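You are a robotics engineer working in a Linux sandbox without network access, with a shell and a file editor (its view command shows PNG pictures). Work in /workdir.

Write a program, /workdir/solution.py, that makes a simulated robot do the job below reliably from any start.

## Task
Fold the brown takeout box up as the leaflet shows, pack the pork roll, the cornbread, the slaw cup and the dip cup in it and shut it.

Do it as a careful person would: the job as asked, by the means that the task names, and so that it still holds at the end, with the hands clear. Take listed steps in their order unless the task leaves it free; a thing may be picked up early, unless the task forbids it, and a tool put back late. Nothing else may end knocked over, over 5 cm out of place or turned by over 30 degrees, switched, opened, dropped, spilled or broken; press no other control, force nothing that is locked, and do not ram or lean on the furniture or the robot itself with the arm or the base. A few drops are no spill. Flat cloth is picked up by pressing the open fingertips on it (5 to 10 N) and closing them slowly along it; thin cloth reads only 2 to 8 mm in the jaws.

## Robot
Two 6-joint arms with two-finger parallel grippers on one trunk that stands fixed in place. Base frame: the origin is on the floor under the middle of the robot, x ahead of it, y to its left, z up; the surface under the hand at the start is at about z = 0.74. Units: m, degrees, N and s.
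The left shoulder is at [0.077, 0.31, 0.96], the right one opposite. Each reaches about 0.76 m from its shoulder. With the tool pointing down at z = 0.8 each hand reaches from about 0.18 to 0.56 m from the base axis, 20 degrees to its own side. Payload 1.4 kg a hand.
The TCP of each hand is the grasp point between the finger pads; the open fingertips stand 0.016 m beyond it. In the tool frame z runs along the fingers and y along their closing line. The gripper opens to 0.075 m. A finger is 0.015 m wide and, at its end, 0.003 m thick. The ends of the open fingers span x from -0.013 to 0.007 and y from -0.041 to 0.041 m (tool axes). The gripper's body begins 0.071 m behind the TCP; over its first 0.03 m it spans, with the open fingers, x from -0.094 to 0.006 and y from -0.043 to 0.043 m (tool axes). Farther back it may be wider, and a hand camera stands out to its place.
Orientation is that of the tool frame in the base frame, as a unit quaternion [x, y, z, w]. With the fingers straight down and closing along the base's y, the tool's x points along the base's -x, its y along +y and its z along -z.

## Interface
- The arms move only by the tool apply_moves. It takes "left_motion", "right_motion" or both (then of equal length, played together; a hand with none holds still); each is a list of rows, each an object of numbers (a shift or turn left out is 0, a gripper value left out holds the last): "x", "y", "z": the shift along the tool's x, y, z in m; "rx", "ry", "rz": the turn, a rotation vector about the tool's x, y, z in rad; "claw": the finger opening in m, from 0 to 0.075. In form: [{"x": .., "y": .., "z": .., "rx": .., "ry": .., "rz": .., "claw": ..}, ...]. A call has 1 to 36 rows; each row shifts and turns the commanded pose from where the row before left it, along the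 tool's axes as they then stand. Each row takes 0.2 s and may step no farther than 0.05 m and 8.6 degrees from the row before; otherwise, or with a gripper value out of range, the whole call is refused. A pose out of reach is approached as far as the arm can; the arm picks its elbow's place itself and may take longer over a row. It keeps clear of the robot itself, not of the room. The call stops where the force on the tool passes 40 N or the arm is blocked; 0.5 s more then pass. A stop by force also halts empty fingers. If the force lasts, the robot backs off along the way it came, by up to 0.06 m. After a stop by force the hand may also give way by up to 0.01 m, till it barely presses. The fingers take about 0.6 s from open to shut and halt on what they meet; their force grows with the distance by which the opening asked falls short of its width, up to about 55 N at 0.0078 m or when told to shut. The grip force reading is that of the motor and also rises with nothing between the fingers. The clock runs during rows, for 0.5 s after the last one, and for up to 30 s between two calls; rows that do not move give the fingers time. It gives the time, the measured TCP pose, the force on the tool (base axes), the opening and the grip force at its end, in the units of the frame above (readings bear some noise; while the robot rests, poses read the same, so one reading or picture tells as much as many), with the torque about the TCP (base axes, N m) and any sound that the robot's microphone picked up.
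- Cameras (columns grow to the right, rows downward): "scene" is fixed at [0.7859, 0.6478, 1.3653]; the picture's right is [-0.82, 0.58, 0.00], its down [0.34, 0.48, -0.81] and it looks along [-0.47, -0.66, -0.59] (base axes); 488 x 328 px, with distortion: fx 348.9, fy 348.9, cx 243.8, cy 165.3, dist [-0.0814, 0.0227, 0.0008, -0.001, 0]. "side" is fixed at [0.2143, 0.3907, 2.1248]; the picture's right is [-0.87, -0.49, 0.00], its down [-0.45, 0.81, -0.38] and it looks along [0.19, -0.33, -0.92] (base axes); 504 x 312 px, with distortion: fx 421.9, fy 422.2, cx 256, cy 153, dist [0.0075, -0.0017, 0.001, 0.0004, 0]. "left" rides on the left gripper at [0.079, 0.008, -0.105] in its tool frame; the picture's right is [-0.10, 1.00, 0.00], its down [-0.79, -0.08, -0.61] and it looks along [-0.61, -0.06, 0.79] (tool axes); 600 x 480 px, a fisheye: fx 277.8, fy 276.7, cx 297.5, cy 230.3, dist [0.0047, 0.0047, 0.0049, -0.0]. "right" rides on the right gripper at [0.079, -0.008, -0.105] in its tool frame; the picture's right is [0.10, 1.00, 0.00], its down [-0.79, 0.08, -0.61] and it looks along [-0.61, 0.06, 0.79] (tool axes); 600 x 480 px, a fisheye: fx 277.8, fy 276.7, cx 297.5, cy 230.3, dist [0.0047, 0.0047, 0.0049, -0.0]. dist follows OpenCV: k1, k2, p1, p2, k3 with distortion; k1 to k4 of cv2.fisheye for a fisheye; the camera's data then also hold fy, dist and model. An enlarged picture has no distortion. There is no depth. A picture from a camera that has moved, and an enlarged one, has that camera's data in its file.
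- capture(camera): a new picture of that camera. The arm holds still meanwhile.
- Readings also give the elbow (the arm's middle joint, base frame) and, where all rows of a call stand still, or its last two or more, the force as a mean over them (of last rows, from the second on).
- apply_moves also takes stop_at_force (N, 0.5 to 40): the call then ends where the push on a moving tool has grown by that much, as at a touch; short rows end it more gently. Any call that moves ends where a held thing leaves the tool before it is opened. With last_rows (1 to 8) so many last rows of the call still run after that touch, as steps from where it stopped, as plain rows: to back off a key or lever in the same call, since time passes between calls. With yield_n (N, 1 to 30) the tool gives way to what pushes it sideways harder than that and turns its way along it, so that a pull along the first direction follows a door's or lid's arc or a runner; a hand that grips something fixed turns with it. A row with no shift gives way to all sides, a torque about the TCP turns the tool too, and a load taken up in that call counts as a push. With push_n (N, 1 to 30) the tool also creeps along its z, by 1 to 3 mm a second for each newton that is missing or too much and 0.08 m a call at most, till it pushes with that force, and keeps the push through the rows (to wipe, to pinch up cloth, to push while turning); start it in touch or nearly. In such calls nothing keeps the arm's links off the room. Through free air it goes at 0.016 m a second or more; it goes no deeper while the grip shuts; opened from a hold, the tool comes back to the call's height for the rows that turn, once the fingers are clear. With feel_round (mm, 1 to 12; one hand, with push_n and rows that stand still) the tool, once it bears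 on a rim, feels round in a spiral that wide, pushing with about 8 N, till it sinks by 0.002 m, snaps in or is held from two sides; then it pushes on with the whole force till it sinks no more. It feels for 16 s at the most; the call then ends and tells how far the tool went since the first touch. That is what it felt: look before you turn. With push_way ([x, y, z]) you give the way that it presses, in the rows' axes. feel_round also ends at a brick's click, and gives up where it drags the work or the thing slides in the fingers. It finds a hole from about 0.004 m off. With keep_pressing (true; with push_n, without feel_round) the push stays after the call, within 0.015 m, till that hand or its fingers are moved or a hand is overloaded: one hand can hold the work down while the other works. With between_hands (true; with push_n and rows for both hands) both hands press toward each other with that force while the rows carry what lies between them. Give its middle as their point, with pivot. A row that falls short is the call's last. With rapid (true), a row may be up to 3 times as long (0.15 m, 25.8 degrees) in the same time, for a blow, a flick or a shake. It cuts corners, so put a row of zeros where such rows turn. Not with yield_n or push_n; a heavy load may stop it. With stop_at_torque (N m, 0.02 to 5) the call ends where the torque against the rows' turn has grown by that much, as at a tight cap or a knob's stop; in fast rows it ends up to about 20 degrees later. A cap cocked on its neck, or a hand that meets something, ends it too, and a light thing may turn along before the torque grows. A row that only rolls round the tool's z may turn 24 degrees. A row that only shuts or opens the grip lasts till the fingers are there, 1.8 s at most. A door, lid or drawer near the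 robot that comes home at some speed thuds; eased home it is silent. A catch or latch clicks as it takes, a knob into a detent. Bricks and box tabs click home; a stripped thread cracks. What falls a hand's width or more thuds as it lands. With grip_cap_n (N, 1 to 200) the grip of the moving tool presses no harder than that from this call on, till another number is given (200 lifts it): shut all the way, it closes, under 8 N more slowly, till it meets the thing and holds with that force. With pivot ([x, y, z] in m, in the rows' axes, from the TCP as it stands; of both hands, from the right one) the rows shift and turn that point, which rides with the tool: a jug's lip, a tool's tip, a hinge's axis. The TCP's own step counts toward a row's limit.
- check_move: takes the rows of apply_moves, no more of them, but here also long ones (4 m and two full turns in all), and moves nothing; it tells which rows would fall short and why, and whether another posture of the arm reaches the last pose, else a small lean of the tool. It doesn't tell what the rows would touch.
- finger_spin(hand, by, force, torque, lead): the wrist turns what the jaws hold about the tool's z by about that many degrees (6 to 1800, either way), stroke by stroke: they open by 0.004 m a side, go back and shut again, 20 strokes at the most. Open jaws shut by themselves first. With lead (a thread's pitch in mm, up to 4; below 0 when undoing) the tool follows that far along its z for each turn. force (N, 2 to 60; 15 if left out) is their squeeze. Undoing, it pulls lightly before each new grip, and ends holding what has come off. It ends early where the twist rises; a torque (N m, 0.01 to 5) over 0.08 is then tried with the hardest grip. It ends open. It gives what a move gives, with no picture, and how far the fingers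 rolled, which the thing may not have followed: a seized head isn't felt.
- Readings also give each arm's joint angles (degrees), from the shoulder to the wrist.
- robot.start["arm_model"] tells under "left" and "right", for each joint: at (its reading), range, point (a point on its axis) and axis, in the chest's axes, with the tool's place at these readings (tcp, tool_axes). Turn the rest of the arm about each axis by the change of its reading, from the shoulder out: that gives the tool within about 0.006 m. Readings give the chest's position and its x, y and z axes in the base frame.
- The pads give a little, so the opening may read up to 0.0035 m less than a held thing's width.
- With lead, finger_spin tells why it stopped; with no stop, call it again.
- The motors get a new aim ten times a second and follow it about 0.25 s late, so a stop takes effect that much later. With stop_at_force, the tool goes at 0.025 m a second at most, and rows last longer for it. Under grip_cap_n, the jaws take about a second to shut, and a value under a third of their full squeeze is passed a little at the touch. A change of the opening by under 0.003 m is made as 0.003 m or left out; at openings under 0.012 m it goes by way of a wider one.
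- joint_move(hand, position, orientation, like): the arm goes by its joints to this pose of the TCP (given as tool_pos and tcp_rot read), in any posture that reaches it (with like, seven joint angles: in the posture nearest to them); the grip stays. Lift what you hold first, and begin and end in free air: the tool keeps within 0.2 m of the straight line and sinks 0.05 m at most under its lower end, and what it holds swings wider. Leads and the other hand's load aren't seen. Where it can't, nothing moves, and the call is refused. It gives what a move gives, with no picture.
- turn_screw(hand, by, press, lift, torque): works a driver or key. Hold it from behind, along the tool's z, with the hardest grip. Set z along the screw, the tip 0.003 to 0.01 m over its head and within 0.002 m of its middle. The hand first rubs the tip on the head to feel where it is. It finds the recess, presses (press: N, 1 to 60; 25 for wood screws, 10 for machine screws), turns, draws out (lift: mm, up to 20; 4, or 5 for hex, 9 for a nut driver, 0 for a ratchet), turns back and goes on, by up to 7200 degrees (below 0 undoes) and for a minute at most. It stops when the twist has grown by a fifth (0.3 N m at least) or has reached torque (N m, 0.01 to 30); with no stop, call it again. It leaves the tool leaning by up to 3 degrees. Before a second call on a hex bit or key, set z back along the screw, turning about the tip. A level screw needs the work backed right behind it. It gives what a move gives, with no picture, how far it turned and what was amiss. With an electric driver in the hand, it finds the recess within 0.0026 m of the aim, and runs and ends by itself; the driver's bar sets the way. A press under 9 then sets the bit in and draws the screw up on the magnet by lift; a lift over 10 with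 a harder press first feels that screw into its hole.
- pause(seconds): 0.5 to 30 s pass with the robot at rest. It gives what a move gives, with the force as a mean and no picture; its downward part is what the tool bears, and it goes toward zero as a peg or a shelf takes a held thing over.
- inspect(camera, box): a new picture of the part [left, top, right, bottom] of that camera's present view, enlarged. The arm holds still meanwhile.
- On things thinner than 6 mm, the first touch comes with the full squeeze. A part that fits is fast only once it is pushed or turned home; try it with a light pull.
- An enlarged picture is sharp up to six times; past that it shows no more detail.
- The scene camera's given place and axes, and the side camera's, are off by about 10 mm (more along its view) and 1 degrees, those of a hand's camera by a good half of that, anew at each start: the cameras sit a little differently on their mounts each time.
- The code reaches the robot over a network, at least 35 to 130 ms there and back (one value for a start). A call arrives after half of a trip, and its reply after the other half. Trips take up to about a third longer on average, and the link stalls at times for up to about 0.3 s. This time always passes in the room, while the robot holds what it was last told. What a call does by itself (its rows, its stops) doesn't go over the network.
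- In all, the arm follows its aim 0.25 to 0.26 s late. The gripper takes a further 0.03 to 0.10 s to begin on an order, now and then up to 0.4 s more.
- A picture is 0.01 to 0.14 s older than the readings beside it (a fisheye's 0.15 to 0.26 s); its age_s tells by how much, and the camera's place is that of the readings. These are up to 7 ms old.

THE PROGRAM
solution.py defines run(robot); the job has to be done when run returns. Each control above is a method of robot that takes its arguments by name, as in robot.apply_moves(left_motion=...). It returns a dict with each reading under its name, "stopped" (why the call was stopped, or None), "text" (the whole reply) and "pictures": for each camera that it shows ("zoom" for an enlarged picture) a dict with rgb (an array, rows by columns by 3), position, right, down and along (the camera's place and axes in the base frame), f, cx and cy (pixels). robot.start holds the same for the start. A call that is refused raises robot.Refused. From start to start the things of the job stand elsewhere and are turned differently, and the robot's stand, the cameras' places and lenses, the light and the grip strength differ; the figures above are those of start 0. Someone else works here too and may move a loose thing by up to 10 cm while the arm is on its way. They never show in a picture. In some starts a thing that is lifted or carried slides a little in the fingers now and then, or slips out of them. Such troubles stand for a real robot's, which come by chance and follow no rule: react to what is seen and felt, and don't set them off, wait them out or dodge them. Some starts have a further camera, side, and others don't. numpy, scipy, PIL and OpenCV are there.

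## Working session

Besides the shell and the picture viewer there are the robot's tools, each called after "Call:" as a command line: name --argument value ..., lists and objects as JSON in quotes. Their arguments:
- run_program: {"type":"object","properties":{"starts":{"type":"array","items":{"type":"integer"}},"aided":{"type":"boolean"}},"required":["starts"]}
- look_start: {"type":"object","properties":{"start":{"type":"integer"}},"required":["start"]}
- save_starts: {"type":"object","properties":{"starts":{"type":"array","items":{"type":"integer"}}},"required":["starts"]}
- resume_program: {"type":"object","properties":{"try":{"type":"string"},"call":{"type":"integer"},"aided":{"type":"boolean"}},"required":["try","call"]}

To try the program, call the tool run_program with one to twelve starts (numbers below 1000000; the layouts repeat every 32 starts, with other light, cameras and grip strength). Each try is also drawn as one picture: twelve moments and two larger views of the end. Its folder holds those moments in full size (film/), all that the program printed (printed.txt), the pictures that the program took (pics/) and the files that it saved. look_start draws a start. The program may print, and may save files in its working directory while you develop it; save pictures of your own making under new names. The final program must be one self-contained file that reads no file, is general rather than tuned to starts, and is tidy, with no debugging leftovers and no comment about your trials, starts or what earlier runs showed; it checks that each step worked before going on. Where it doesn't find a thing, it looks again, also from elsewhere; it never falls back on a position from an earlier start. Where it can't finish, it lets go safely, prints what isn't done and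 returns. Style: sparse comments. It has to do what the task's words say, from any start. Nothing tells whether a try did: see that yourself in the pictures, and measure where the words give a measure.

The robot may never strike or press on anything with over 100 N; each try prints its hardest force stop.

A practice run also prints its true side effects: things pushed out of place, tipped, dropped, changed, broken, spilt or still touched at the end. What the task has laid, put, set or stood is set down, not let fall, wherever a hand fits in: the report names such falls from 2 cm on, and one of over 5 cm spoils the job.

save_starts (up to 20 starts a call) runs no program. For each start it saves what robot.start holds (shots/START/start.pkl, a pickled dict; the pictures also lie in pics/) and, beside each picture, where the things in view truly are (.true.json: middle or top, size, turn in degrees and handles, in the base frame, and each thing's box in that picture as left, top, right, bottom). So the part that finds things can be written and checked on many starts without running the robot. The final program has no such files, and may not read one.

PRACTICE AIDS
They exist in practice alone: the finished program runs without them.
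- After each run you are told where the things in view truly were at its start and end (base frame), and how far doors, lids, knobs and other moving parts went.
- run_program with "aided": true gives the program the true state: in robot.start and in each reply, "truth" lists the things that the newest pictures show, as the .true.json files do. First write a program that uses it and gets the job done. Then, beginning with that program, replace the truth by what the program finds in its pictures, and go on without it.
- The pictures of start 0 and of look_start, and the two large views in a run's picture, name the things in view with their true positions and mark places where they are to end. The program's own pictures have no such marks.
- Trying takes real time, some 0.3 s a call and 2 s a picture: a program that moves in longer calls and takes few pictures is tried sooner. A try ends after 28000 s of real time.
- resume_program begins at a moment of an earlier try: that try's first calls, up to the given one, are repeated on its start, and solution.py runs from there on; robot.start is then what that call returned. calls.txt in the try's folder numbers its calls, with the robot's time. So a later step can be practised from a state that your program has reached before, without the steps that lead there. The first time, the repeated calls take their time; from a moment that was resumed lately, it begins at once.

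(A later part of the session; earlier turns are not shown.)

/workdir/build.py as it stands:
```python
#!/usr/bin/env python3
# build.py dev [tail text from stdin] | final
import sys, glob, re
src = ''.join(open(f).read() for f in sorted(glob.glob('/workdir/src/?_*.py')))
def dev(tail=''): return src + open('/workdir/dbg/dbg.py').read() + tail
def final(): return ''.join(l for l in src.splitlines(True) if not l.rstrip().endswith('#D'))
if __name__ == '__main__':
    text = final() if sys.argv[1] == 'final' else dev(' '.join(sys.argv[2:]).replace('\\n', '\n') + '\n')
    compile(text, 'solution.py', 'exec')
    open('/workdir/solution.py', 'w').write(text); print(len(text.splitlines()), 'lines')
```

```bash
cd /workdir && cat src/h_job.py
```

```text
LID_STEPS = TUCKS + ('back',)
STAGES = WALLS + EARS, ('inner',), ('top',), ('pack',), LID_STEPS, ('shut',)
GOOD, TRIES, TROUBLES = 0.55, 6, 16


def alike(a, b):
    return (norm(a[..., :2] - b[:2]) < 0.035) & (np.abs(wrap(a[..., 2] - b[2])) < 10)


class Job(Hands):
    def __init__(self, robot):
        super().__init__(robot)
        self.tries, self.shunned = dict.fromkeys(STEPS, 0), {step: [] for step in STEPS}
        self.peak, self.least = dict.fromkeys(WALLS + EARS, 0), {step: rule.nip for step, rule in STEPS.items()}
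        self.stage, self.troubles, self.clicks, self.locked = 0, 0, 0, False

    def done(self, step):
        angles = self.box.angles
        if step == 'pack':
            return not self.foods
        if step == 'shut':
            return angles['back'] > 80 and angles['back'] + angles['lid'] > 172
        if step == 'top':
            return self.locked and (self.clicks >= 2 or self.tries[step] >= 3)
        if step in self.peak:
            self.peak[step] = max(self.peak[step], angles[step]) * (angles[step] > 65)
        return self.peak.get(step, angles[HINGE.get(step, step)]) >= STEPS[step].enough - 1.5 * max(0, self.tries[step] - 1)

    def flat(self, step, box):
        """Whether the step's panel lies too low for a finger to get under it."""
        return STEPS[step].nip > 0 and slope(box, step) < self.least[step]

    def left(self):
        now = [step for stage in STAGES[self.stage:self.stage + 1] for step in stage if not self.done(step)]
        return now + [step for stage in STAGES[self.stage + 1:] for step in stage]

    def merit(self, step, box, but=()):
        """How well the hands could do the step with the box there."""
        if step == 'pack':
            return 1.5 - site(step, box, box.pose[None], self.leaflet, self.table, [])[0][0]
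        if step == 'shut':
            return plan_shut(self.arms, box, self.things(but, box)).merit
        nipping = 1
        if self.flat(step, box):
            nipping, box = plan_bite(self.arms, box, step, self.things(but, box)).merit + 0.15, box.bent({step: self.least[step] + 4})
        return nipping if nipping < 0.3 else min(nipping, max([plan.merit for plan in self.pair_plans(box, step, but)[0]], default=-1))

    def in_the_way(self, slabs, room=ROOMY):
        return [name for name, food in self.foods.items() if slab_gap(*food.balls(), slabs) < room]

    def sweeps_over(self, step, box, goal):
        return claim(step, goal) + [slab for share in (0.2, 0.4, 0.6, 0.8) for slab in between(box, goal, share).shape() if norm(goal.c - box.c) > 0.01]

    def suits(self, step, least):
        """Whether the step can be done with the box where it is."""
        gap = site(step, self.box, self.box.pose[None], self.leaflet, self.table, [])[1][0]
        shunned = any(alike(self.box.pose, pose) for pose in self.shunned[step])
        return gap > 0 and not shunned and not self.in_the_way(claim(step, self.box), 0.012) and self.merit(step, self.box) > least

    def choose(self, steps):
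        """Where the box should stand for the first step, and all the room that it will need till it is packed."""
        step, best = steps[0], (-np.inf, 0)
        poses, boxes, costs = itinerary(steps, self.box, self.leaflet, self.table, list(self.foods.values()))
        cost = costs[0] + 3 * np.any([alike(poses, pose) for pose in self.shunned[step]], 0)
        for _ in range(8):
            k = np.argmin(cost)
            goal = self.box.moved(poses[k])
            best = max(best, (self.merit(step, goal, self.in_the_way(self.sweeps_over(step, self.box, goal))), k))
            log('  try', step, poses[k] * [1000, 1000, 1], 'cost %.2f merit %.2f' % (cost[k], best[0]))  #D
            if best[0] > GOOD + 0.05:
                break
            cost[alike(poses, poses[k])] += 2
        if best[0] < 0.25:
            raise Failed(f'there is no place for the step "{step}"')
        k, last, claimed = best[1], self.box, []
        for step, box, cost in list(zip(steps, boxes, costs))[:steps.index('pack') + 1 if 'pack' in steps else 0]:
            k = np.argmin(cost) if claimed and cost[k] > cost.min() + MOVE else k
            claimed.append(self.sweeps_over(step, box.moved(last.pose), box.moved(poses[k])))
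            last = box.moved(poses[k])
        return self.box.moved(poses[best[1]]), claimed

    def shelve(self, name, claimed):
        """Moves a food to a free place within easy reach: if possible, one that the box won't need later either."""
        for count in range(len(claimed), 0, -1):
            goals = shelves(self.foods[name], self.box.shape() + sum(claimed[:count], []), self.things([name]), self.table)
            if goals and plan_carry(self.arms, self.foods[name], goals, self.box, self.things([name])).arm:
                self.carry(name, goals)
                return
        raise Failed(f'there is no room for the {name}')

    def move_box(self, goal):
        """Takes the box to the goal, or as far toward it as one hand can."""
        things = self.things(self.packed)
        for least, share in ((0.45, 1), (0.45, 0.6), (0.3, 1), (0.3, 0.6), (0.2, 0.35)):
            stop = between(self.box, goal, share)
            merit, arm, how = plan_haul(self.arms, [between(self.box, stop, k / 4) for k in range(5)], handles(self.box), things)
            log(' haul %.2f' % merit, arm and arm.name, share, self.box.pose * [1000, 1000, 1], goal.pose * [1000, 1000, 1])  #D
            if merit > least:
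                self.haul(how)
                return self.look(spread=0.03)
            if not self.locked and norm(stop.c - self.box.c) > 0.01:
                stop.set(*(stop.c + capped((stop.c - self.box.c) * 0.35, 0.045))[:2], self.box.yaw)
                merit, arm, how = plan_drag(self.arms, self.box, stop, self.table, things)
                log(' drag %.2f' % merit, arm and arm.name)  #D
                if merit > least:
                    self.drag(arm, *how, stop)
                    return self.look(spread=0.04)
        raise Failed('the hands can\'t move the box')

    def arrange(self, step):
        """Clears foods away and moves the box till the step can be done."""
        for least in (GOOD, GOOD, 0.45, 0.45, 0.35, 0.3, 0.25):
            if self.suits(step, least):
                return
            goal, claimed = self.choose(self.left())
            self.shunned[step].append(goal.pose)
            for name in self.in_the_way(claimed[0]) if claimed else ():
                self.shelve(name, claimed)
            self.shunned[step].pop()
            if norm(goal.c - self.box.c) < 0.012 and abs(wrap(goal.yaw - self.box.yaw)) < 3:
                return
            self.move_box(goal)

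    def places(self, name):
        """Where the food goes in the box: the pork roll along the back, the rest in a row before it."""
        taken = {other: x for other, (x, *_) in self.packed.items()}
        if name == 'pork roll':
            spots = [(0, 0.053)]
        elif name == 'dip cup':
            spots = [((taken['cornbread'] + taken['slaw cup']) / 2, -0.034)]
        else:
            spots = [(x, -0.034) for x in (-0.057, 0.057) if x * taken.get('cornbread', 0) <= 0]
        return [Food(name, *self.box.w(x, y, 0)[:2], self.box.yaw, TABLE + CARD) for x, y in spots]

    def pack(self):
        for name in [name for name in Food.KINDS if name in self.foods]:
            if plan_carry(self.arms, self.foods[name], self.places(name), self.box, self.things([name])).merit < 0.3:
                self.shelve(name, [[]])
            arm = self.carry(name, self.places(name))
            self.find_packed(name, [arm])

    def find_packed(self, name, hands=None):
        """Looks for the food in the box; tells whether it is there."""
        found = self.spot(name, self.shots(self.box.w(PANELS['base'][3]), hands), self.box.c, 0.1, TABLE + CARD)
        if found and (np.abs(self.box.b(found.c)[:2]) < 0.075).all():
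            self.packed[name] = *self.box.b(found.c)[:2], found.yaw - self.box.yaw
            del self.foods[name]
            log('   packed', name, vec(*self.packed[name]) * [1000, 1000, 1])  #D
        elif hands:
            raise Failed(f'the {name} is not to be seen in the box')
        return name in self.packed

    def do(self, step):
        if self.flat(step, self.box):
            self.lift(step, self.least[step])
        self.least[step] = min(14, self.least[step] + 5)
        if step == 'top':
            self.clicks += self.lock_front()
            self.locked = self.box.angles['top'] == LOCKED['top']
        else:
            {'pack': self.pack, 'back': self.lift_lid, 'shut': self.shut}.get(step, lambda: self.fold(step))()

    def free_hands(self):
        """Takes the load off both hands and draws them back from whatever they touch."""
        for arm in self.arms:
            arm.bias, arm.burden = np.zeros(6), ZERO
            arm.take_stock()
        for arm in sorted(self.arms, key=lambda a: -a.pos[2]):
            if arm.pos[2] < TABLE + 0.06 or room(arm, arm.q, self.box, self.things(), (), arm.width) < 0.025:
                try:
                    withdraw(arm, min(WIDE, arm.width + 0.02) if arm.width > 0.0015 else None, 4)
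                except Failed:
                    continue

    def recover(self, step):
        """Finds out how the box and the foods stand after some trouble."""
        self.free_hands()
        if step in CHAIN:
            self.see_front(0.04)
        else:
            self.look(lineage(step)[::-1] if step in EARS else {'shut': ['back', 'lid'], 'pack': []}.get(step, [step]), 0.04)
        shots = self.foods and self.shots(np.concatenate([food.c + hor(vec(0, 90, 180, 270)) * 0.1 for food in self.foods.values()]))
        for name, food in list(self.foods.items()):
            found = self.spot(name, shots, food.c, 0.015)
            if found:
                self.foods[name] = found
            elif not (self.locked and self.find_packed(name)):
                self.find_foods([name], food.c, 0.16)

    def attempt(self, step):
        self.focus = vec(0, 0.2 if step in LID_STEPS else 0, 0.02)
        if self.tries[step] >= TRIES or self.troubles >= TROUBLES:
            raise Failed(f'the step "{step}" does not succeed')
        if self.tries[step] >= 2:
            self.shunned[step].append(self.box.pose)
        try:
            self.arrange(step)
            self.tries[step] += 1
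            self.do(step)
        except Failed as reason:
            print(f'Trouble at the step "{step}": {reason}')
            self.troubles += 1
            self.recover(step)

    def work(self):
        while self.stage < len(STAGES):
            step = next((step for step in STAGES[self.stage] if not self.done(step)), None)
            if step:
                checkpoint(self, step)  #D
                self.attempt(step)
            else:
                self.stage += 1


def run(robot):
    job = Job(robot)
    try:
        job.survey()
        job.work()
    except (Failed, robot.Refused) as reason:
        print(f'Stopped: {reason}. Not done: {", ".join(job.left())}.')
        job.free_hands()
```

```bash
cd /workdir && cat src/g_hands.py
```

```text
class Pin:
    """Shut fingers that hold the card down and meet the other hand's push."""

    def __init__(self, arm, tip, R, load):
        arm.path([Point(tip - UP * 0.002, R, rows=2), Point(tip, R, -UP * 4), Point(tip, R, -UP * load)], step=0.02)
        log('   pin', arm.name, (arm.pos - tip) * 1000)  #D
        arm.check(0.015)
        self.arm, self.load, self.anchor, self.counter = arm, load, arm.pos, ZERO

    @property
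    def slid(self):
        return (self.arm.pos - self.anchor) * [1, 1, 0]

    def against(self, way):
        self.counter = capped(self.counter - self.slid * 40, 1.5)
        return [Point(*self.arm.goal, capped(self.counter - point.force * [1, 1, 0], 0.45 * self.load) - UP * self.load) for point in way]

    def lift(self):
        tip, R = self.arm.goal[0] + self.slid, self.arm.goal[1]
        self.arm.path([Point(tip, R, -UP * 3), Point(tip + UP * 0.008, R), Point(tip - R[:, 2] * 0.04, R)], step=0.02)


def braced(arm, pin, way, **options):
    """Moves one hand while the other meets its push; tells how far the held card has slid."""
    play({arm: way} | ({pin.arm: pin.against(way)} if pin else {}), step=0.02, **options)
    if pin and norm(pin.slid) > 0.025:
        raise Failed('the card has slid away')
    return pin.slid if pin else ZERO


def pose_of(touch, R):
    return touch.tips(touch.turn @ R), touch.turn @ R


def withdraw(arm, claw=None, rows=0):
    tip, R = arm.goal
    arm.path([Point(tip, R, claw=claw, rows=rows)] * bool(rows) + [Point(tip - R[:, 2] * 0.05, R)], grip_cap_n=200)


SQUEEZE = {'pork roll': 4.5, 'cornbread': 4, 'slaw cup': 6, 'dip cup': 6}
WEIGHT = {'pork roll': 2, 'cornbread': 0.6, 'slaw cup': 0.8, 'dip cup': 0.5}


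class Hands(Cell):
    """The things that the hands can do."""

    def pair_plans(self, box, name, but=()):
        sweeps, spots, load = pair_job(box, name)
        spots = [spot for spot in spots if self.table.inside(spot) > 0.02]
        arms = self.arms[::-1] if name in ('near',) + CHAIN + FRONT_EARS else self.arms
        things = [(middle, R, half - 0.005 * (name == 'back')) for middle, R, half in self.things(but, box)]
        return plan_pair(arms, sweeps, spots, load, things), load

    def enter(self, option, way=None):
        """Brings the hand to just before its first touch."""
        arm, first = option.arm, option.sweep.touches[0]
        tip, R = pose_of(first, option.R)
        self.follow(arm, self.way_to(arm, option.entry, R, first.width) if way is None else way, first.width)
        self.glance(arm)
        arm.go(tip + first.away * 0.012)
        arm.settle()
        arm.check()

    def pair(self, name):
        """Holds the card down with one hand and brings the other to the panel."""
        plans, load = self.pair_plans(self.box, name)
        for merit, option, spot, grip in [plan for plan in plans[:6] if plan.merit > 0.15]:
            arm, first = option.arm, option.sweep.touches[0]
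            q = arm.other.joints(spot, grip)
            pinning = cloud(arm.other, q, [q, loaded(arm.other.name, q, -UP * load)])
            try:
                self.make_way(arm, pinning)
                ways = self.way_to(arm.other, spot - grip[:, 2] * 0.04, grip), self.way_to(arm, option.entry, first.turn @ option.R, first.width, pinning)
            except Failed:
                log('   no way')  #D
                continue
            log(' pair %.2f' % merit, name, arm.name, 'z', option.R[:, 2] @ self.box.R, 'x', option.R[:, 0] @ self.box.R, 'pin', self.box.b(spot)[:2] * 1000, grip[:, 2] @ self.box.R)  #D
            self.follow(arm.other, ways[0])
            self.glance(arm.other)
            arm.other.go(spot + UP * 0.006)
            arm.other.settle(2)
            arm.other.check()
            pin = Pin(arm.other, spot, grip, load)
            self.enter(option, ways[1])
            return arm, pin, option
        raise Failed(f'the hands can\'t get at the {name} panel together')

    def part(self, arm, pin):
        self.watch([arm])
        pin.lift()

    def stroke(self, arm, pin, R, touches):
        """Follows the touches, and pushes harder where the panel lags; tells the poses that it went through."""
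        poses, first = [pose_of(touch, R) for touch in touches], touches[0]
        slid = drift = found = ZERO
        if first.thrust:
            tip, axes = poses[0]
            down = -UP * 1.5 * (tip[2] - lowest(axes) < TABLE + 0.003)
            slid = braced(arm, pin, [Point(tip - first.away * 0.004, axes, down, rows=3), Point(tip, axes, down - first.away * first.thrust, rows=3)])
            found = first.away * np.clip((arm.pos - slid - tip) @ first.away, -0.006, 0.008)
            say(arm, first, tip + slid, slid)  #D
        extra = 0.0
        for (tip, axes), touch in zip(poses[1:], touches[1:]):
            for _ in range(4 if touch is touches[-1] else touch.rounds):
                force = touch.force - touch.away * extra
                point = Point(tip + slid + found + drift, axes, force * arm.bearable(tip, axes, force, LAG + 0.008 - norm(drift)), claw=touch.width, rows=2)
                slid = braced(arm, pin, [point], grip_cap_n=30)
                say(arm, touch, tip + slid + found, slid)  #D
                error = tip + slid + found - arm.pos
                lag = -error @ touch.away
                drift, extra = touch.trim(np.clip(drift + 0.7 * error, -0.025, 0.025)), np.clip(extra + 200 * lag, 0, 6)
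                if lag > (0.015 if touch.name in ('lid',) + EARS else 0.03):
                    raise Failed(f'the {touch.name} panel is stuck')
                if lag < -0.012 and touch.thrust > 4:
                    raise Failed(f'the fingers have slipped over the edge of the {touch.name} panel')
                if -0.008 < lag < 0.0025:
                    break
        return [Point(tip + slid + found, axes) for tip, axes in poses]

    def crease(self, arm, pin, touch, R):
        """Bears on a folded wall till it has sunk far enough to stay upright afterwards."""
        hinge, M = self.box.bent({touch.name: 0}).hinge(touch.name)

        def polar():
            out, along, up = (arm.pos - hinge) @ M
            return 0.044 - np.hypot(out, up), np.degrees(np.arctan2(up, out)), along

        along, sunk, pull, first = polar()[2], 0.0, 0.0, None
        for step in range(11):
            short, _, now = polar()
            pull += 80 * short
            axes = M @ ry(-137 - sunk)
            force = axes[:, 2] * norm(touch.force) * np.clip(0.044 / (0.044 - short), 1, 1.35) * min(1, 0.35 * (step + 1))
            force = force * arm.bearable(arm.pos, R, force) + axes[:, 0] * np.clip(pull + 200 * short, -4, 5)
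            braced(arm, pin, [Point(arm.pos + M[:, 1] * (along - now), R, force, rows=3)])
            first = first or polar()[1]
            sunk = max(0, polar()[1] - first)
            log('   crease short %.1f a %.1f sunk %.1f' % (polar()[0] * 1000, polar()[1], sunk), force @ axes, tstr(touch.name))  #D
            if sunk > 19:
                break

    def fold(self, name):
        arm, pin, option = self.pair(name)
        touches = [touch for touch in option.sweep.touches if norm(touch.force) < 8]
        way = self.stroke(arm, pin, option.R, touches)
        if len(touches) < len(option.sweep.touches):
            self.crease(arm, pin, option.sweep.touches[-1], option.R)
        else:
            self.robot.pause(seconds=2)
        log('   held', tstr())  #D
        turned, hinge = outcome(name, self.box), HINGE.get(name, name)
        braced(arm, pin, [point for point, touch in zip(way, touches) if touch.box.angles[hinge] > turned[hinge] - 28][::-1])
        self.box.angles.update(turned)
        tip, R = arm.goal
        braced(arm, pin, [Point(tip - R[:, 2] * 0.05, R)])
        self.part(arm, pin)
        self.look(list(turned))

    def straighten(self, wall):
        """Stands a wall right up, so that its ear lies low enough for the inner wall to pass over it."""
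        boxes = [self.box.bent({wall: a}) for a in (self.box.angles[wall], 90, 95)]
        merit, _, option = plan_haul(self.arms, boxes, [name for name in WALLS + EARS if wall in lineage(name)], self.things())
        log(' straighten %.2f' % merit, wall)  #D
        if merit > 0.2:
            self.haul(option)
            self.box.angles[wall] = 87
            self.look([wall])

    def clamp(self, arm, pin, tip, R, squeeze):
        """Shuts the fingers on the front wall and its inner wall, no harder than it takes; tells whether these now lie together."""
        for cap in squeeze, squeeze + 6, 32, 50:
            braced(arm, pin, [Point(tip, R, claw=0, rows=8)], grip_cap_n=cap)
            log('   clamp', cap, arm.width * 1000, arm.squeeze, (arm.pos - tip) @ self.box.R * 1000, arm.clicks, tstr(CHAIN))  #D
            if arm.width < 0.0115:
                break
        return 0.005 < arm.width < 0.015

    def lock_front(self):
        """Rolls the inner wall over and draws its tabs down into their slots with a grip that is light enough to slide on the front wall."""
        for wall in [wall for wall in WALLS if self.box.angles[wall] < 87]:
            self.straighten(wall)
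        checkpoint(self, 'top')  #D
        arm, pin, option = self.pair('top')
        last, R, before = option.sweep.touches[-1], option.R, arm.clicks
        tip = self.stroke(arm, pin, R, option.sweep.touches)[-1].tip + Saddle(self.box, last.along, 0.0085, 0.042, 0.01, 0).tips(R) - last.tips(R)
        for squeeze in 14, 10, 7, 12, 17, 5, 9:
            if not self.clamp(arm, pin, tip, R, squeeze):
                break
            tip = np.r_[arm.pos[:2], tip[2]]
            if arm.clicks < before + 2:
                arm.path([Point(tip, R, -UP * 22 * arm.bearable(tip, R, -UP * 22), rows=7)] * 2)
                log('   push %.2f' % arm.bearable(tip, R, -UP * 22), arm.width * 1000, arm.squeeze, (arm.pos - tip) @ self.box.R * 1000, arm.clicks, tstr())  #D
                arm.path([Point(arm.pos, R, -UP * 2, rows=3)])
            if arm.clicks >= before + 2:
                break
            arm.path([Point(arm.pos, R, claw=0.015, rows=3), Point(tip, R, rows=2)], grip_cap_n=200)
            log('   eased', arm.width * 1000, (arm.pos - tip) @ self.box.R * 1000, tstr(CHAIN))  #D
        self.box.angles.update(LOCKED)
        arm.path([Point(arm.pos, R, claw=0.045, rows=5), Point(tip + UP * 0.06, R)], grip_cap_n=200)
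        self.part(arm, pin)
        self.see_front()
        return arm.clicks - before

    def see_front(self, spread=0.0):
        """Looks at the front wall and its inner wall, whose two creases can't be told apart."""
        angles = self.box.angles
        angles.update(top=0, inner=angles['top'] + angles['inner'])
        self.look(['front', 'inner'], spread)
        bend = angles['inner']
        angles.update(LOCKED if angles['front'] > 82 and bend > 140 else {'top': bend / 2, 'inner': bend / 2} if angles['front'] > 30 else {})

    def land(self, arm, bite, roll, share):
        high = bite.point(roll, WIDE, 0.02 + bite.length * sind(bite.box.angles[bite.name]))
        self.clear_for(arm, bite.moments())
        self.travel(arm, *high[:2], WIDE)
        self.glance(arm)
        arm.path([bite.point(roll, WIDE, 0.007)])
        arm.settle(2)
        arm.path([bite.point(roll, WIDE, -0.001, rows=2), bite.point(roll, WIDE, 0, 2.5, 0, share, rows=2), bite.point(roll, WIDE, 0, 9, 0, share, rows=2)])
        arm.check()

    def let_go(self, arm, bite, roll):
        bite.foot = bite.foot + 0.7 * bite.slip(arm, roll)
        way = bite.point(roll, arm.width, 0, 8), bite.point(roll, WIDE, 0, 5, claw=WIDE, rows=3), bite.point(roll * 0.7, WIDE, 0.008), bite.point(0, WIDE, 0.07)
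        arm.path(way, grip_cap_n=200)

    def nip(self, arm, bite, load):
        """Takes the panel between its edge and the crease and rolls it up. The hand bears inward to spare the inner finger's hold."""
        angle = bite.box.angles[bite.name]
        roll, share, reach = min(2, angle / 8 * (angle > 7) - 2), 0.2 * (angle < 7), bite.length * cosd(angle)
        self.land(arm, bite, roll, 2 * share)
        st('press', bite, arm)  #D
        arm.path([bite.point(roll, reach + bite.behind - 0.001, 0, 12, 1, share, claw=reach + 0.002, rows=5)], grip_cap_n=5)
        st('close', bite, arm)  #D
        bite.foot = bite.foot + 0.7 * bite.slip(arm, roll)
        down = min(load, NIP * arm.bearable(*bite.point(bite.top / 3, arm.width, 0, NIP, 0.3 * NIP)[:3]))
        inward, edge = 0.3 * down, 0.62 * down + 5
        arm.path([bite.point(roll, arm.width, 0, down, inward, share, rows=2), bite.point(roll, arm.width, 0, down, inward, share, claw=reach - 0.002, rows=2)],
                 grip_cap_n=edge - inward / 2)
        st('load', bite, arm)  #D
        for k, roll in enumerate(np.linspace(5, bite.top, 7)):
            width, cap = arm.width, max(3, edge - roll / 30 - (inward * cosd(roll) + down * sind(roll)) / 2)
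            arm.path([bite.point(roll, width - roll / 40000, 0, down, inward, 0, 0.2, claw=reach - 0.0055 + 0.0035 * (k % 2), rows=2 + (k == 0))], grip_cap_n=cap)
            st('r%d' % roll, bite, arm)  #D
            if arm.width < width - 0.005:
                break
        self.let_go(arm, bite, roll)

    def lift(self, name, least):
        """Nips a flat panel till it stands high enough for a finger to get under it."""
        arms = self.arms
        for _ in range(4):
            merit, arm, bite = plan_bite(arms, self.box, name, self.things())
            if merit < 0.1 or slope(self.box, name) >= least:
                break
            log(' nip %.2f' % merit, name, arm.name, 'top', bite.top, bite.stance[:, 2], bite.stance[:, 0])  #D
            self.nip(arm, bite, max(17, NIP - 3 * arm.overloads))
            self.box.angles[name], arms = max(self.box.angles[name], 8), [arm]
            self.look([name], hands=arms)
        arms[0].overloads = 0
        if slope(self.box, name) < STEPS[name].nip - 1:
            raise Failed(f'the {name} panel stays flat')

    def lift_lid(self):
        """Raises the lid by a wing, so that it stays off the table."""
        arm, pin, option = self.pair('back')
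        way = [Point(*pose_of(touch, option.R), touch.box.hinge('lid')[1] @ vec(0.5, 0, 1), rows=2) for touch in option.sweep.touches]
        arm.go(way[0].tip)
        arm.grip(0, 8)
        log('   wing', arm.width * 1000, arm.squeeze)  #D
        for point in way[1:]:
            braced(arm, pin, [point])
            say(arm, option.sweep.touches[0], point.tip, pin.slid)  #D
        self.robot.pause(seconds=5)
        log('   held', tstr())  #D
        braced(arm, pin, [Point(*point[:2]) for point in way[-2:1:-1] or way[:1]])
        withdraw(arm, 0.03, 3)
        self.box.angles.update(back=18, lid=1)
        self.part(arm, pin)
        self.look(['back'])

    def shut(self):
        merit, arm, how = plan_shut(self.arms, self.box, self.things())
        if merit < 0.15:
            raise Failed('the hands can\'t get at the lid together')
        (press, tuck, stop), other = how, arm.other
        log(' shut %.2f' % merit, arm.name, press.R[:, 2] @ self.box.R, (tuck.sweep.touches[0].turn @ tuck.R)[:, 2] @ self.box.R, stop.R[:, 2] @ self.box.R)  #D
        self.make_way(other, press.balls)
        self.enter(press)
        self.stroke(arm, None, press.R, press.sweep.touches)
        self.box.angles.update(back=90, lid=67)
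        self.enter(tuck)
        first, caged, *touches = tuck.sweep.touches
        other.go(*pose_of(caged, tuck.R))
        other.settle(1)
        arm.path([Point(arm.pos + first.away * 0.015, press.R), Point(arm.pos + first.away * 0.02 - press.R[:, 2] * 0.03, press.R)])
        log('   caged', tstr())  #D
        self.box.angles.update(back=86, lid=71)
        foot = stop.sweep.touches[0]
        tip = foot.tips(stop.R) - foot.away * 0.001
        self.travel(arm, stop.entry, stop.R)
        for point, times in (tip + foot.away * 0.011 + UP * 0.004, 2), (tip + UP * 0.003, 1):
            arm.go(point)
            arm.settle(times)
        pin, drift = Pin(arm, tip, stop.R, 8), ZERO
        for touch in touches:
            tip, R = pose_of(touch, tuck.R)
            for _ in range(4):
                slid = braced(other, pin, [Point(tip + drift, R, touch.force, claw=touch.width, rows=2)])
                say(other, touch, tip, slid)  #D
                error = tip - other.pos
                drift = np.clip(drift + 0.7 * error, -0.025, 0.025)
                if error @ touch.inward < 0.002 and abs(error @ touch.away) < 0.003:
                    break
        self.robot.pause(seconds=5)
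        other.path([Point(other.pos + UP * z, R, rows=2) for z in (0.004, 0.012, 0.03, 0.06)])
        self.box.angles.update(back=89, lid=92, flap=86)
        self.part(other, pin)
        self.watch()
        self.robot.pause(seconds=8)
        self.look(['back', 'lid'])

    def drag(self, arm, spot, stance, goal):
        """Slides the flat card with the open fingers pressed on it. It slips under them, and so stops short of the goal."""
        R = self.box.R @ stance
        tip, end = (box.w(spot) + UP * lowest(R) for box in (self.box, goal))
        self.clear_for(arm, [(point, R, -UP * DRAG) for point in (tip, (tip + end) / 2, end)])
        self.travel(arm, tip + UP * 0.05, R, WIDE)
        self.glance(arm)
        arm.go(tip + UP * 0.006)
        arm.settle(2)
        arm.path([Point(tip - UP * 0.002, R, rows=2), Point(tip, R, -UP * DRAG, rows=2)])
        arm.check(0.015)
        start, pull = arm.pos, unit(end - tip) * DRAG * 0.4
        arm.path([Point(tip, R, pull - UP * DRAG), Point(end, R, pull - UP * DRAG)], step=0.015)
        arm.path([Point(end, R, pull - UP * DRAG + capped((end - arm.pos) * [150, 150, 0], 2), rows=2)])
        log('   left', (end - arm.pos) * 1000, tstr())  #D
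        self.box.set(*(self.box.c + (arm.pos - start) * 0.72)[:2], self.box.yaw)
        tip = np.r_[arm.pos[:2], tip[2]]
        arm.path([Point(tip, R, -UP * DRAG, rows=2), Point(tip, R, -UP * 2), Point(tip + UP * 0.01, R), Point(tip + UP * 0.05, R)], step=0.02)

    def haul(self, option):
        """Takes an upright panel through the option's states, and the box with it."""
        arm, touches = option.arm, option.sweep.touches
        self.clear_for(arm, [(touch.P - touch.turn @ option.R[:, 2] * back, touch.turn @ option.R, ZERO) for touch in touches for back in (0, 0.06)])
        self.enter(option)
        arm.go(touches[0].P)
        arm.grip(0, 20)
        log('   wall', touches[0].name, arm.width * 1000, arm.squeeze, tstr())  #D
        if arm.width < 0.018:
            arm.path([Point(touch.P, touch.turn @ option.R, -UP * 0.5) for touch in touches[1:]], step=0.02, turn=5)
            arm.settle()
            self.box.set(*(touches[-1].box.c + arm.pos - touches[-1].P)[:2], touches[-1].box.yaw)
            log('   left', (arm.pos - touches[-1].P) * 1000, tstr())  #D
        arm.path([Point(*arm.goal, claw=0.027, rows=3)], grip_cap_n=200)
        arm.bias, arm.goal = np.zeros(6), (arm.pos, arm.goal[1])
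        withdraw(arm)

    def hover(self, name, goals):
        """Brings the open hand over the food as its camera shows it; tells how to carry it from there."""
        for _ in range(4):
            food = self.foods[name]
            merit, arm, how = plan_carry(self.arms, food, goals, self.box, self.things([name]))
            if not arm:
                break
            tip, R, goal, turn = how
            log(' carry %.2f' % merit, name, arm.name, tip * 1000, R[:, 2], goal.pose * [1000, 1000, 1], '%.0f' % turn)  #D
            self.clear_for(arm, [(at.w(tip) + UP * z, at.R @ R, ZERO) for at in stations(food, goal, turn)[::2] for z in (0, HIGH)])
            self.travel(arm, food.w(tip) + UP * 0.065, food.R @ R, food.wide)
            arm.go(food.w(tip) + UP * 0.045)
            arm.settle(2)
            found = self.spot(name, [self.shot(arm.name)], food.c, 0.03)
            if not found:
                self.find_foods([name], food.c, 0.14)
                continue
            period = food.turns()[1]
            change = 0 if food.round else (found.yaw - food.yaw + period / 2) % period - period / 2
            self.foods[name] = Food(name, *found.c[:2], food.yaw + change)
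            log('   seen', (found.c - food.c) * 1000, '%.1f' % change)  #D
            if norm(found.c - food.c) < 0.008 and abs(change) < 8:
                return arm, tip, R, goal, turn - change
        raise Failed(f'the hands can\'t get at the {name}')

    def set_down(self, arm, food, tip, R):
        """Lowers the held food onto that place and leaves it there."""
        end = food.w(tip)
        arm.go(end + UP * 0.006, food.R @ R, step=0.02)
        arm.settle(1)
        arm.go(end - UP * 0.003, step=0.005)
        log('   down', arm.width * 1000, (arm.pos - end) * 1000, fstr(food.name))  #D
        arm.burden = ZERO
        arm.path([Point(end, food.R @ R, claw=min(food.wide, max(food.loose, arm.width + 0.009)), rows=4)], grip_cap_n=200)
        arm.go(end + UP * HIGH, step=0.02)

    def carry(self, name, goals):
        """Takes the food to one of the goals; tells where it was set down."""
        arm, tip, R, goal, turn = self.hover(name, goals)
        food = self.foods[name]
        stops, goal = stations(food, goal, turn), Food(name, *goal.c[:2], food.yaw + turn, goal.floor)
        way = [Point(at.w(tip) + UP * z, at.R @ R) for at, z in zip(stops, heights(arm, stops, tip, R, self.box, self.things([name])))]
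        arm.go(food.w(tip) + UP * 0.03, food.R @ R)
        arm.go(food.w(tip), step=0.015)
        arm.settle(2)
        arm.check()
        arm.path([Point(*arm.goal, claw=0, rows=4)], grip_cap_n=SQUEEZE[name])
        width, arm.burden = arm.width, UP * WEIGHT[name]
        log('   shut', arm.width * 1000, arm.squeeze, (arm.pos - food.w(tip)) * 1000, fstr(name))  #D
        try:
            for leg in way[:1], way[1:]:
                if not max(0.6 * food.size[1], width - 0.008) < arm.width < food.size[1] + 0.012:
                    raise Failed(f'the {name} is not in the hand')
                arm.path(leg, slips=0)
                log('   leg', arm.width * 1000, arm.squeeze, (arm.pos - arm.goal[0]) * 1000, fstr(name))  #D
            arm.settle(2)
            if arm.width < width - 0.008:
                raise Failed(f'the {name} has slipped from the hand')
        except Failed:
            arm.take_stock()
            if arm.width > 0.6 * food.size[1]:
                arm.path(way[np.argmin([apart(arm.goal, point) for point in way])::-1])
                self.set_down(arm, food, tip, R)
            self.foods[name] = stops[np.argmin([apart(arm.goal, point) for point in way])]
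            raise
        if goal.floor > TABLE:
            self.glance(arm)
        self.set_down(arm, goal, tip, R)
        self.foods[name] = goal
        return arm
```

```bash
cd /workdir && (timeout 560 python3 mock.py 17 1 > /tmp/m1.txt 2>&1 &) ; timeout 560 python3 mock.py 10 5 > /tmp/m2.txt 2>&1; sleep 5; cat /tmp/m1.txt /tmp/m2.txt
```

```text
17 ok t 1045 calls 647 cpu 129 near H90 far H60 ffe H141 nfe S:pork H102 fbe H82 nbe S:corn H89 inner top top H117 top pack H141 fw H45 nw flap H45 back shut
Trouble at the step "inner": there is no room for the pork roll
Trouble at the step "inner": there is no room for the pork roll
Trouble at the step "inner": there is no place for the step "inner"
Trouble at the step "inner": there is no place for the step "inner"
Trouble at the step "inner": there is no place for the step "inner"
Trouble at the step "inner": there is no place for the step "inner"
Trouble at the step "inner": there is no place for the step "inner"
Trouble at the step "inner": there is no place for the step "inner"
Trouble at the step "inner": there is no place for the step "inner"
Trouble at the step "inner": there is no place for the step "inner"
Trouble at the step "inner": there is no place for the step "inner"
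Trouble at the step "inner": there is no place for the step "inner"
Trouble at the step "inner": there is no place for the step "inner"
Trouble at the step "inner": there is no place for the step "inner"
Trouble at the step "inner": there is no place for the step "inner"
Trouble at the step "inner": there is no place for the step "inner"
10 FAILED the step "inner" does not succeed t 397 calls 250 cpu 113 S:slaw S:dip  D147 near H43 far H45 ffe nfe S:pork S:corn H172 fbe nbe S:pork !INNER S:pork !INNER !INNER !INNER !INNER !INNER !INNER !INNER !INNER !INNER !INNER !INNER !INNER !INNER !INNER !INNER
5 ok t 1039 calls 637 cpu 102 D30 near far H127 ffe H172 nfe H100 fbe H100 nbe S:corn S:dip  H100 inner top top H100 top pack fw H102 nw flap H45 back shut
```

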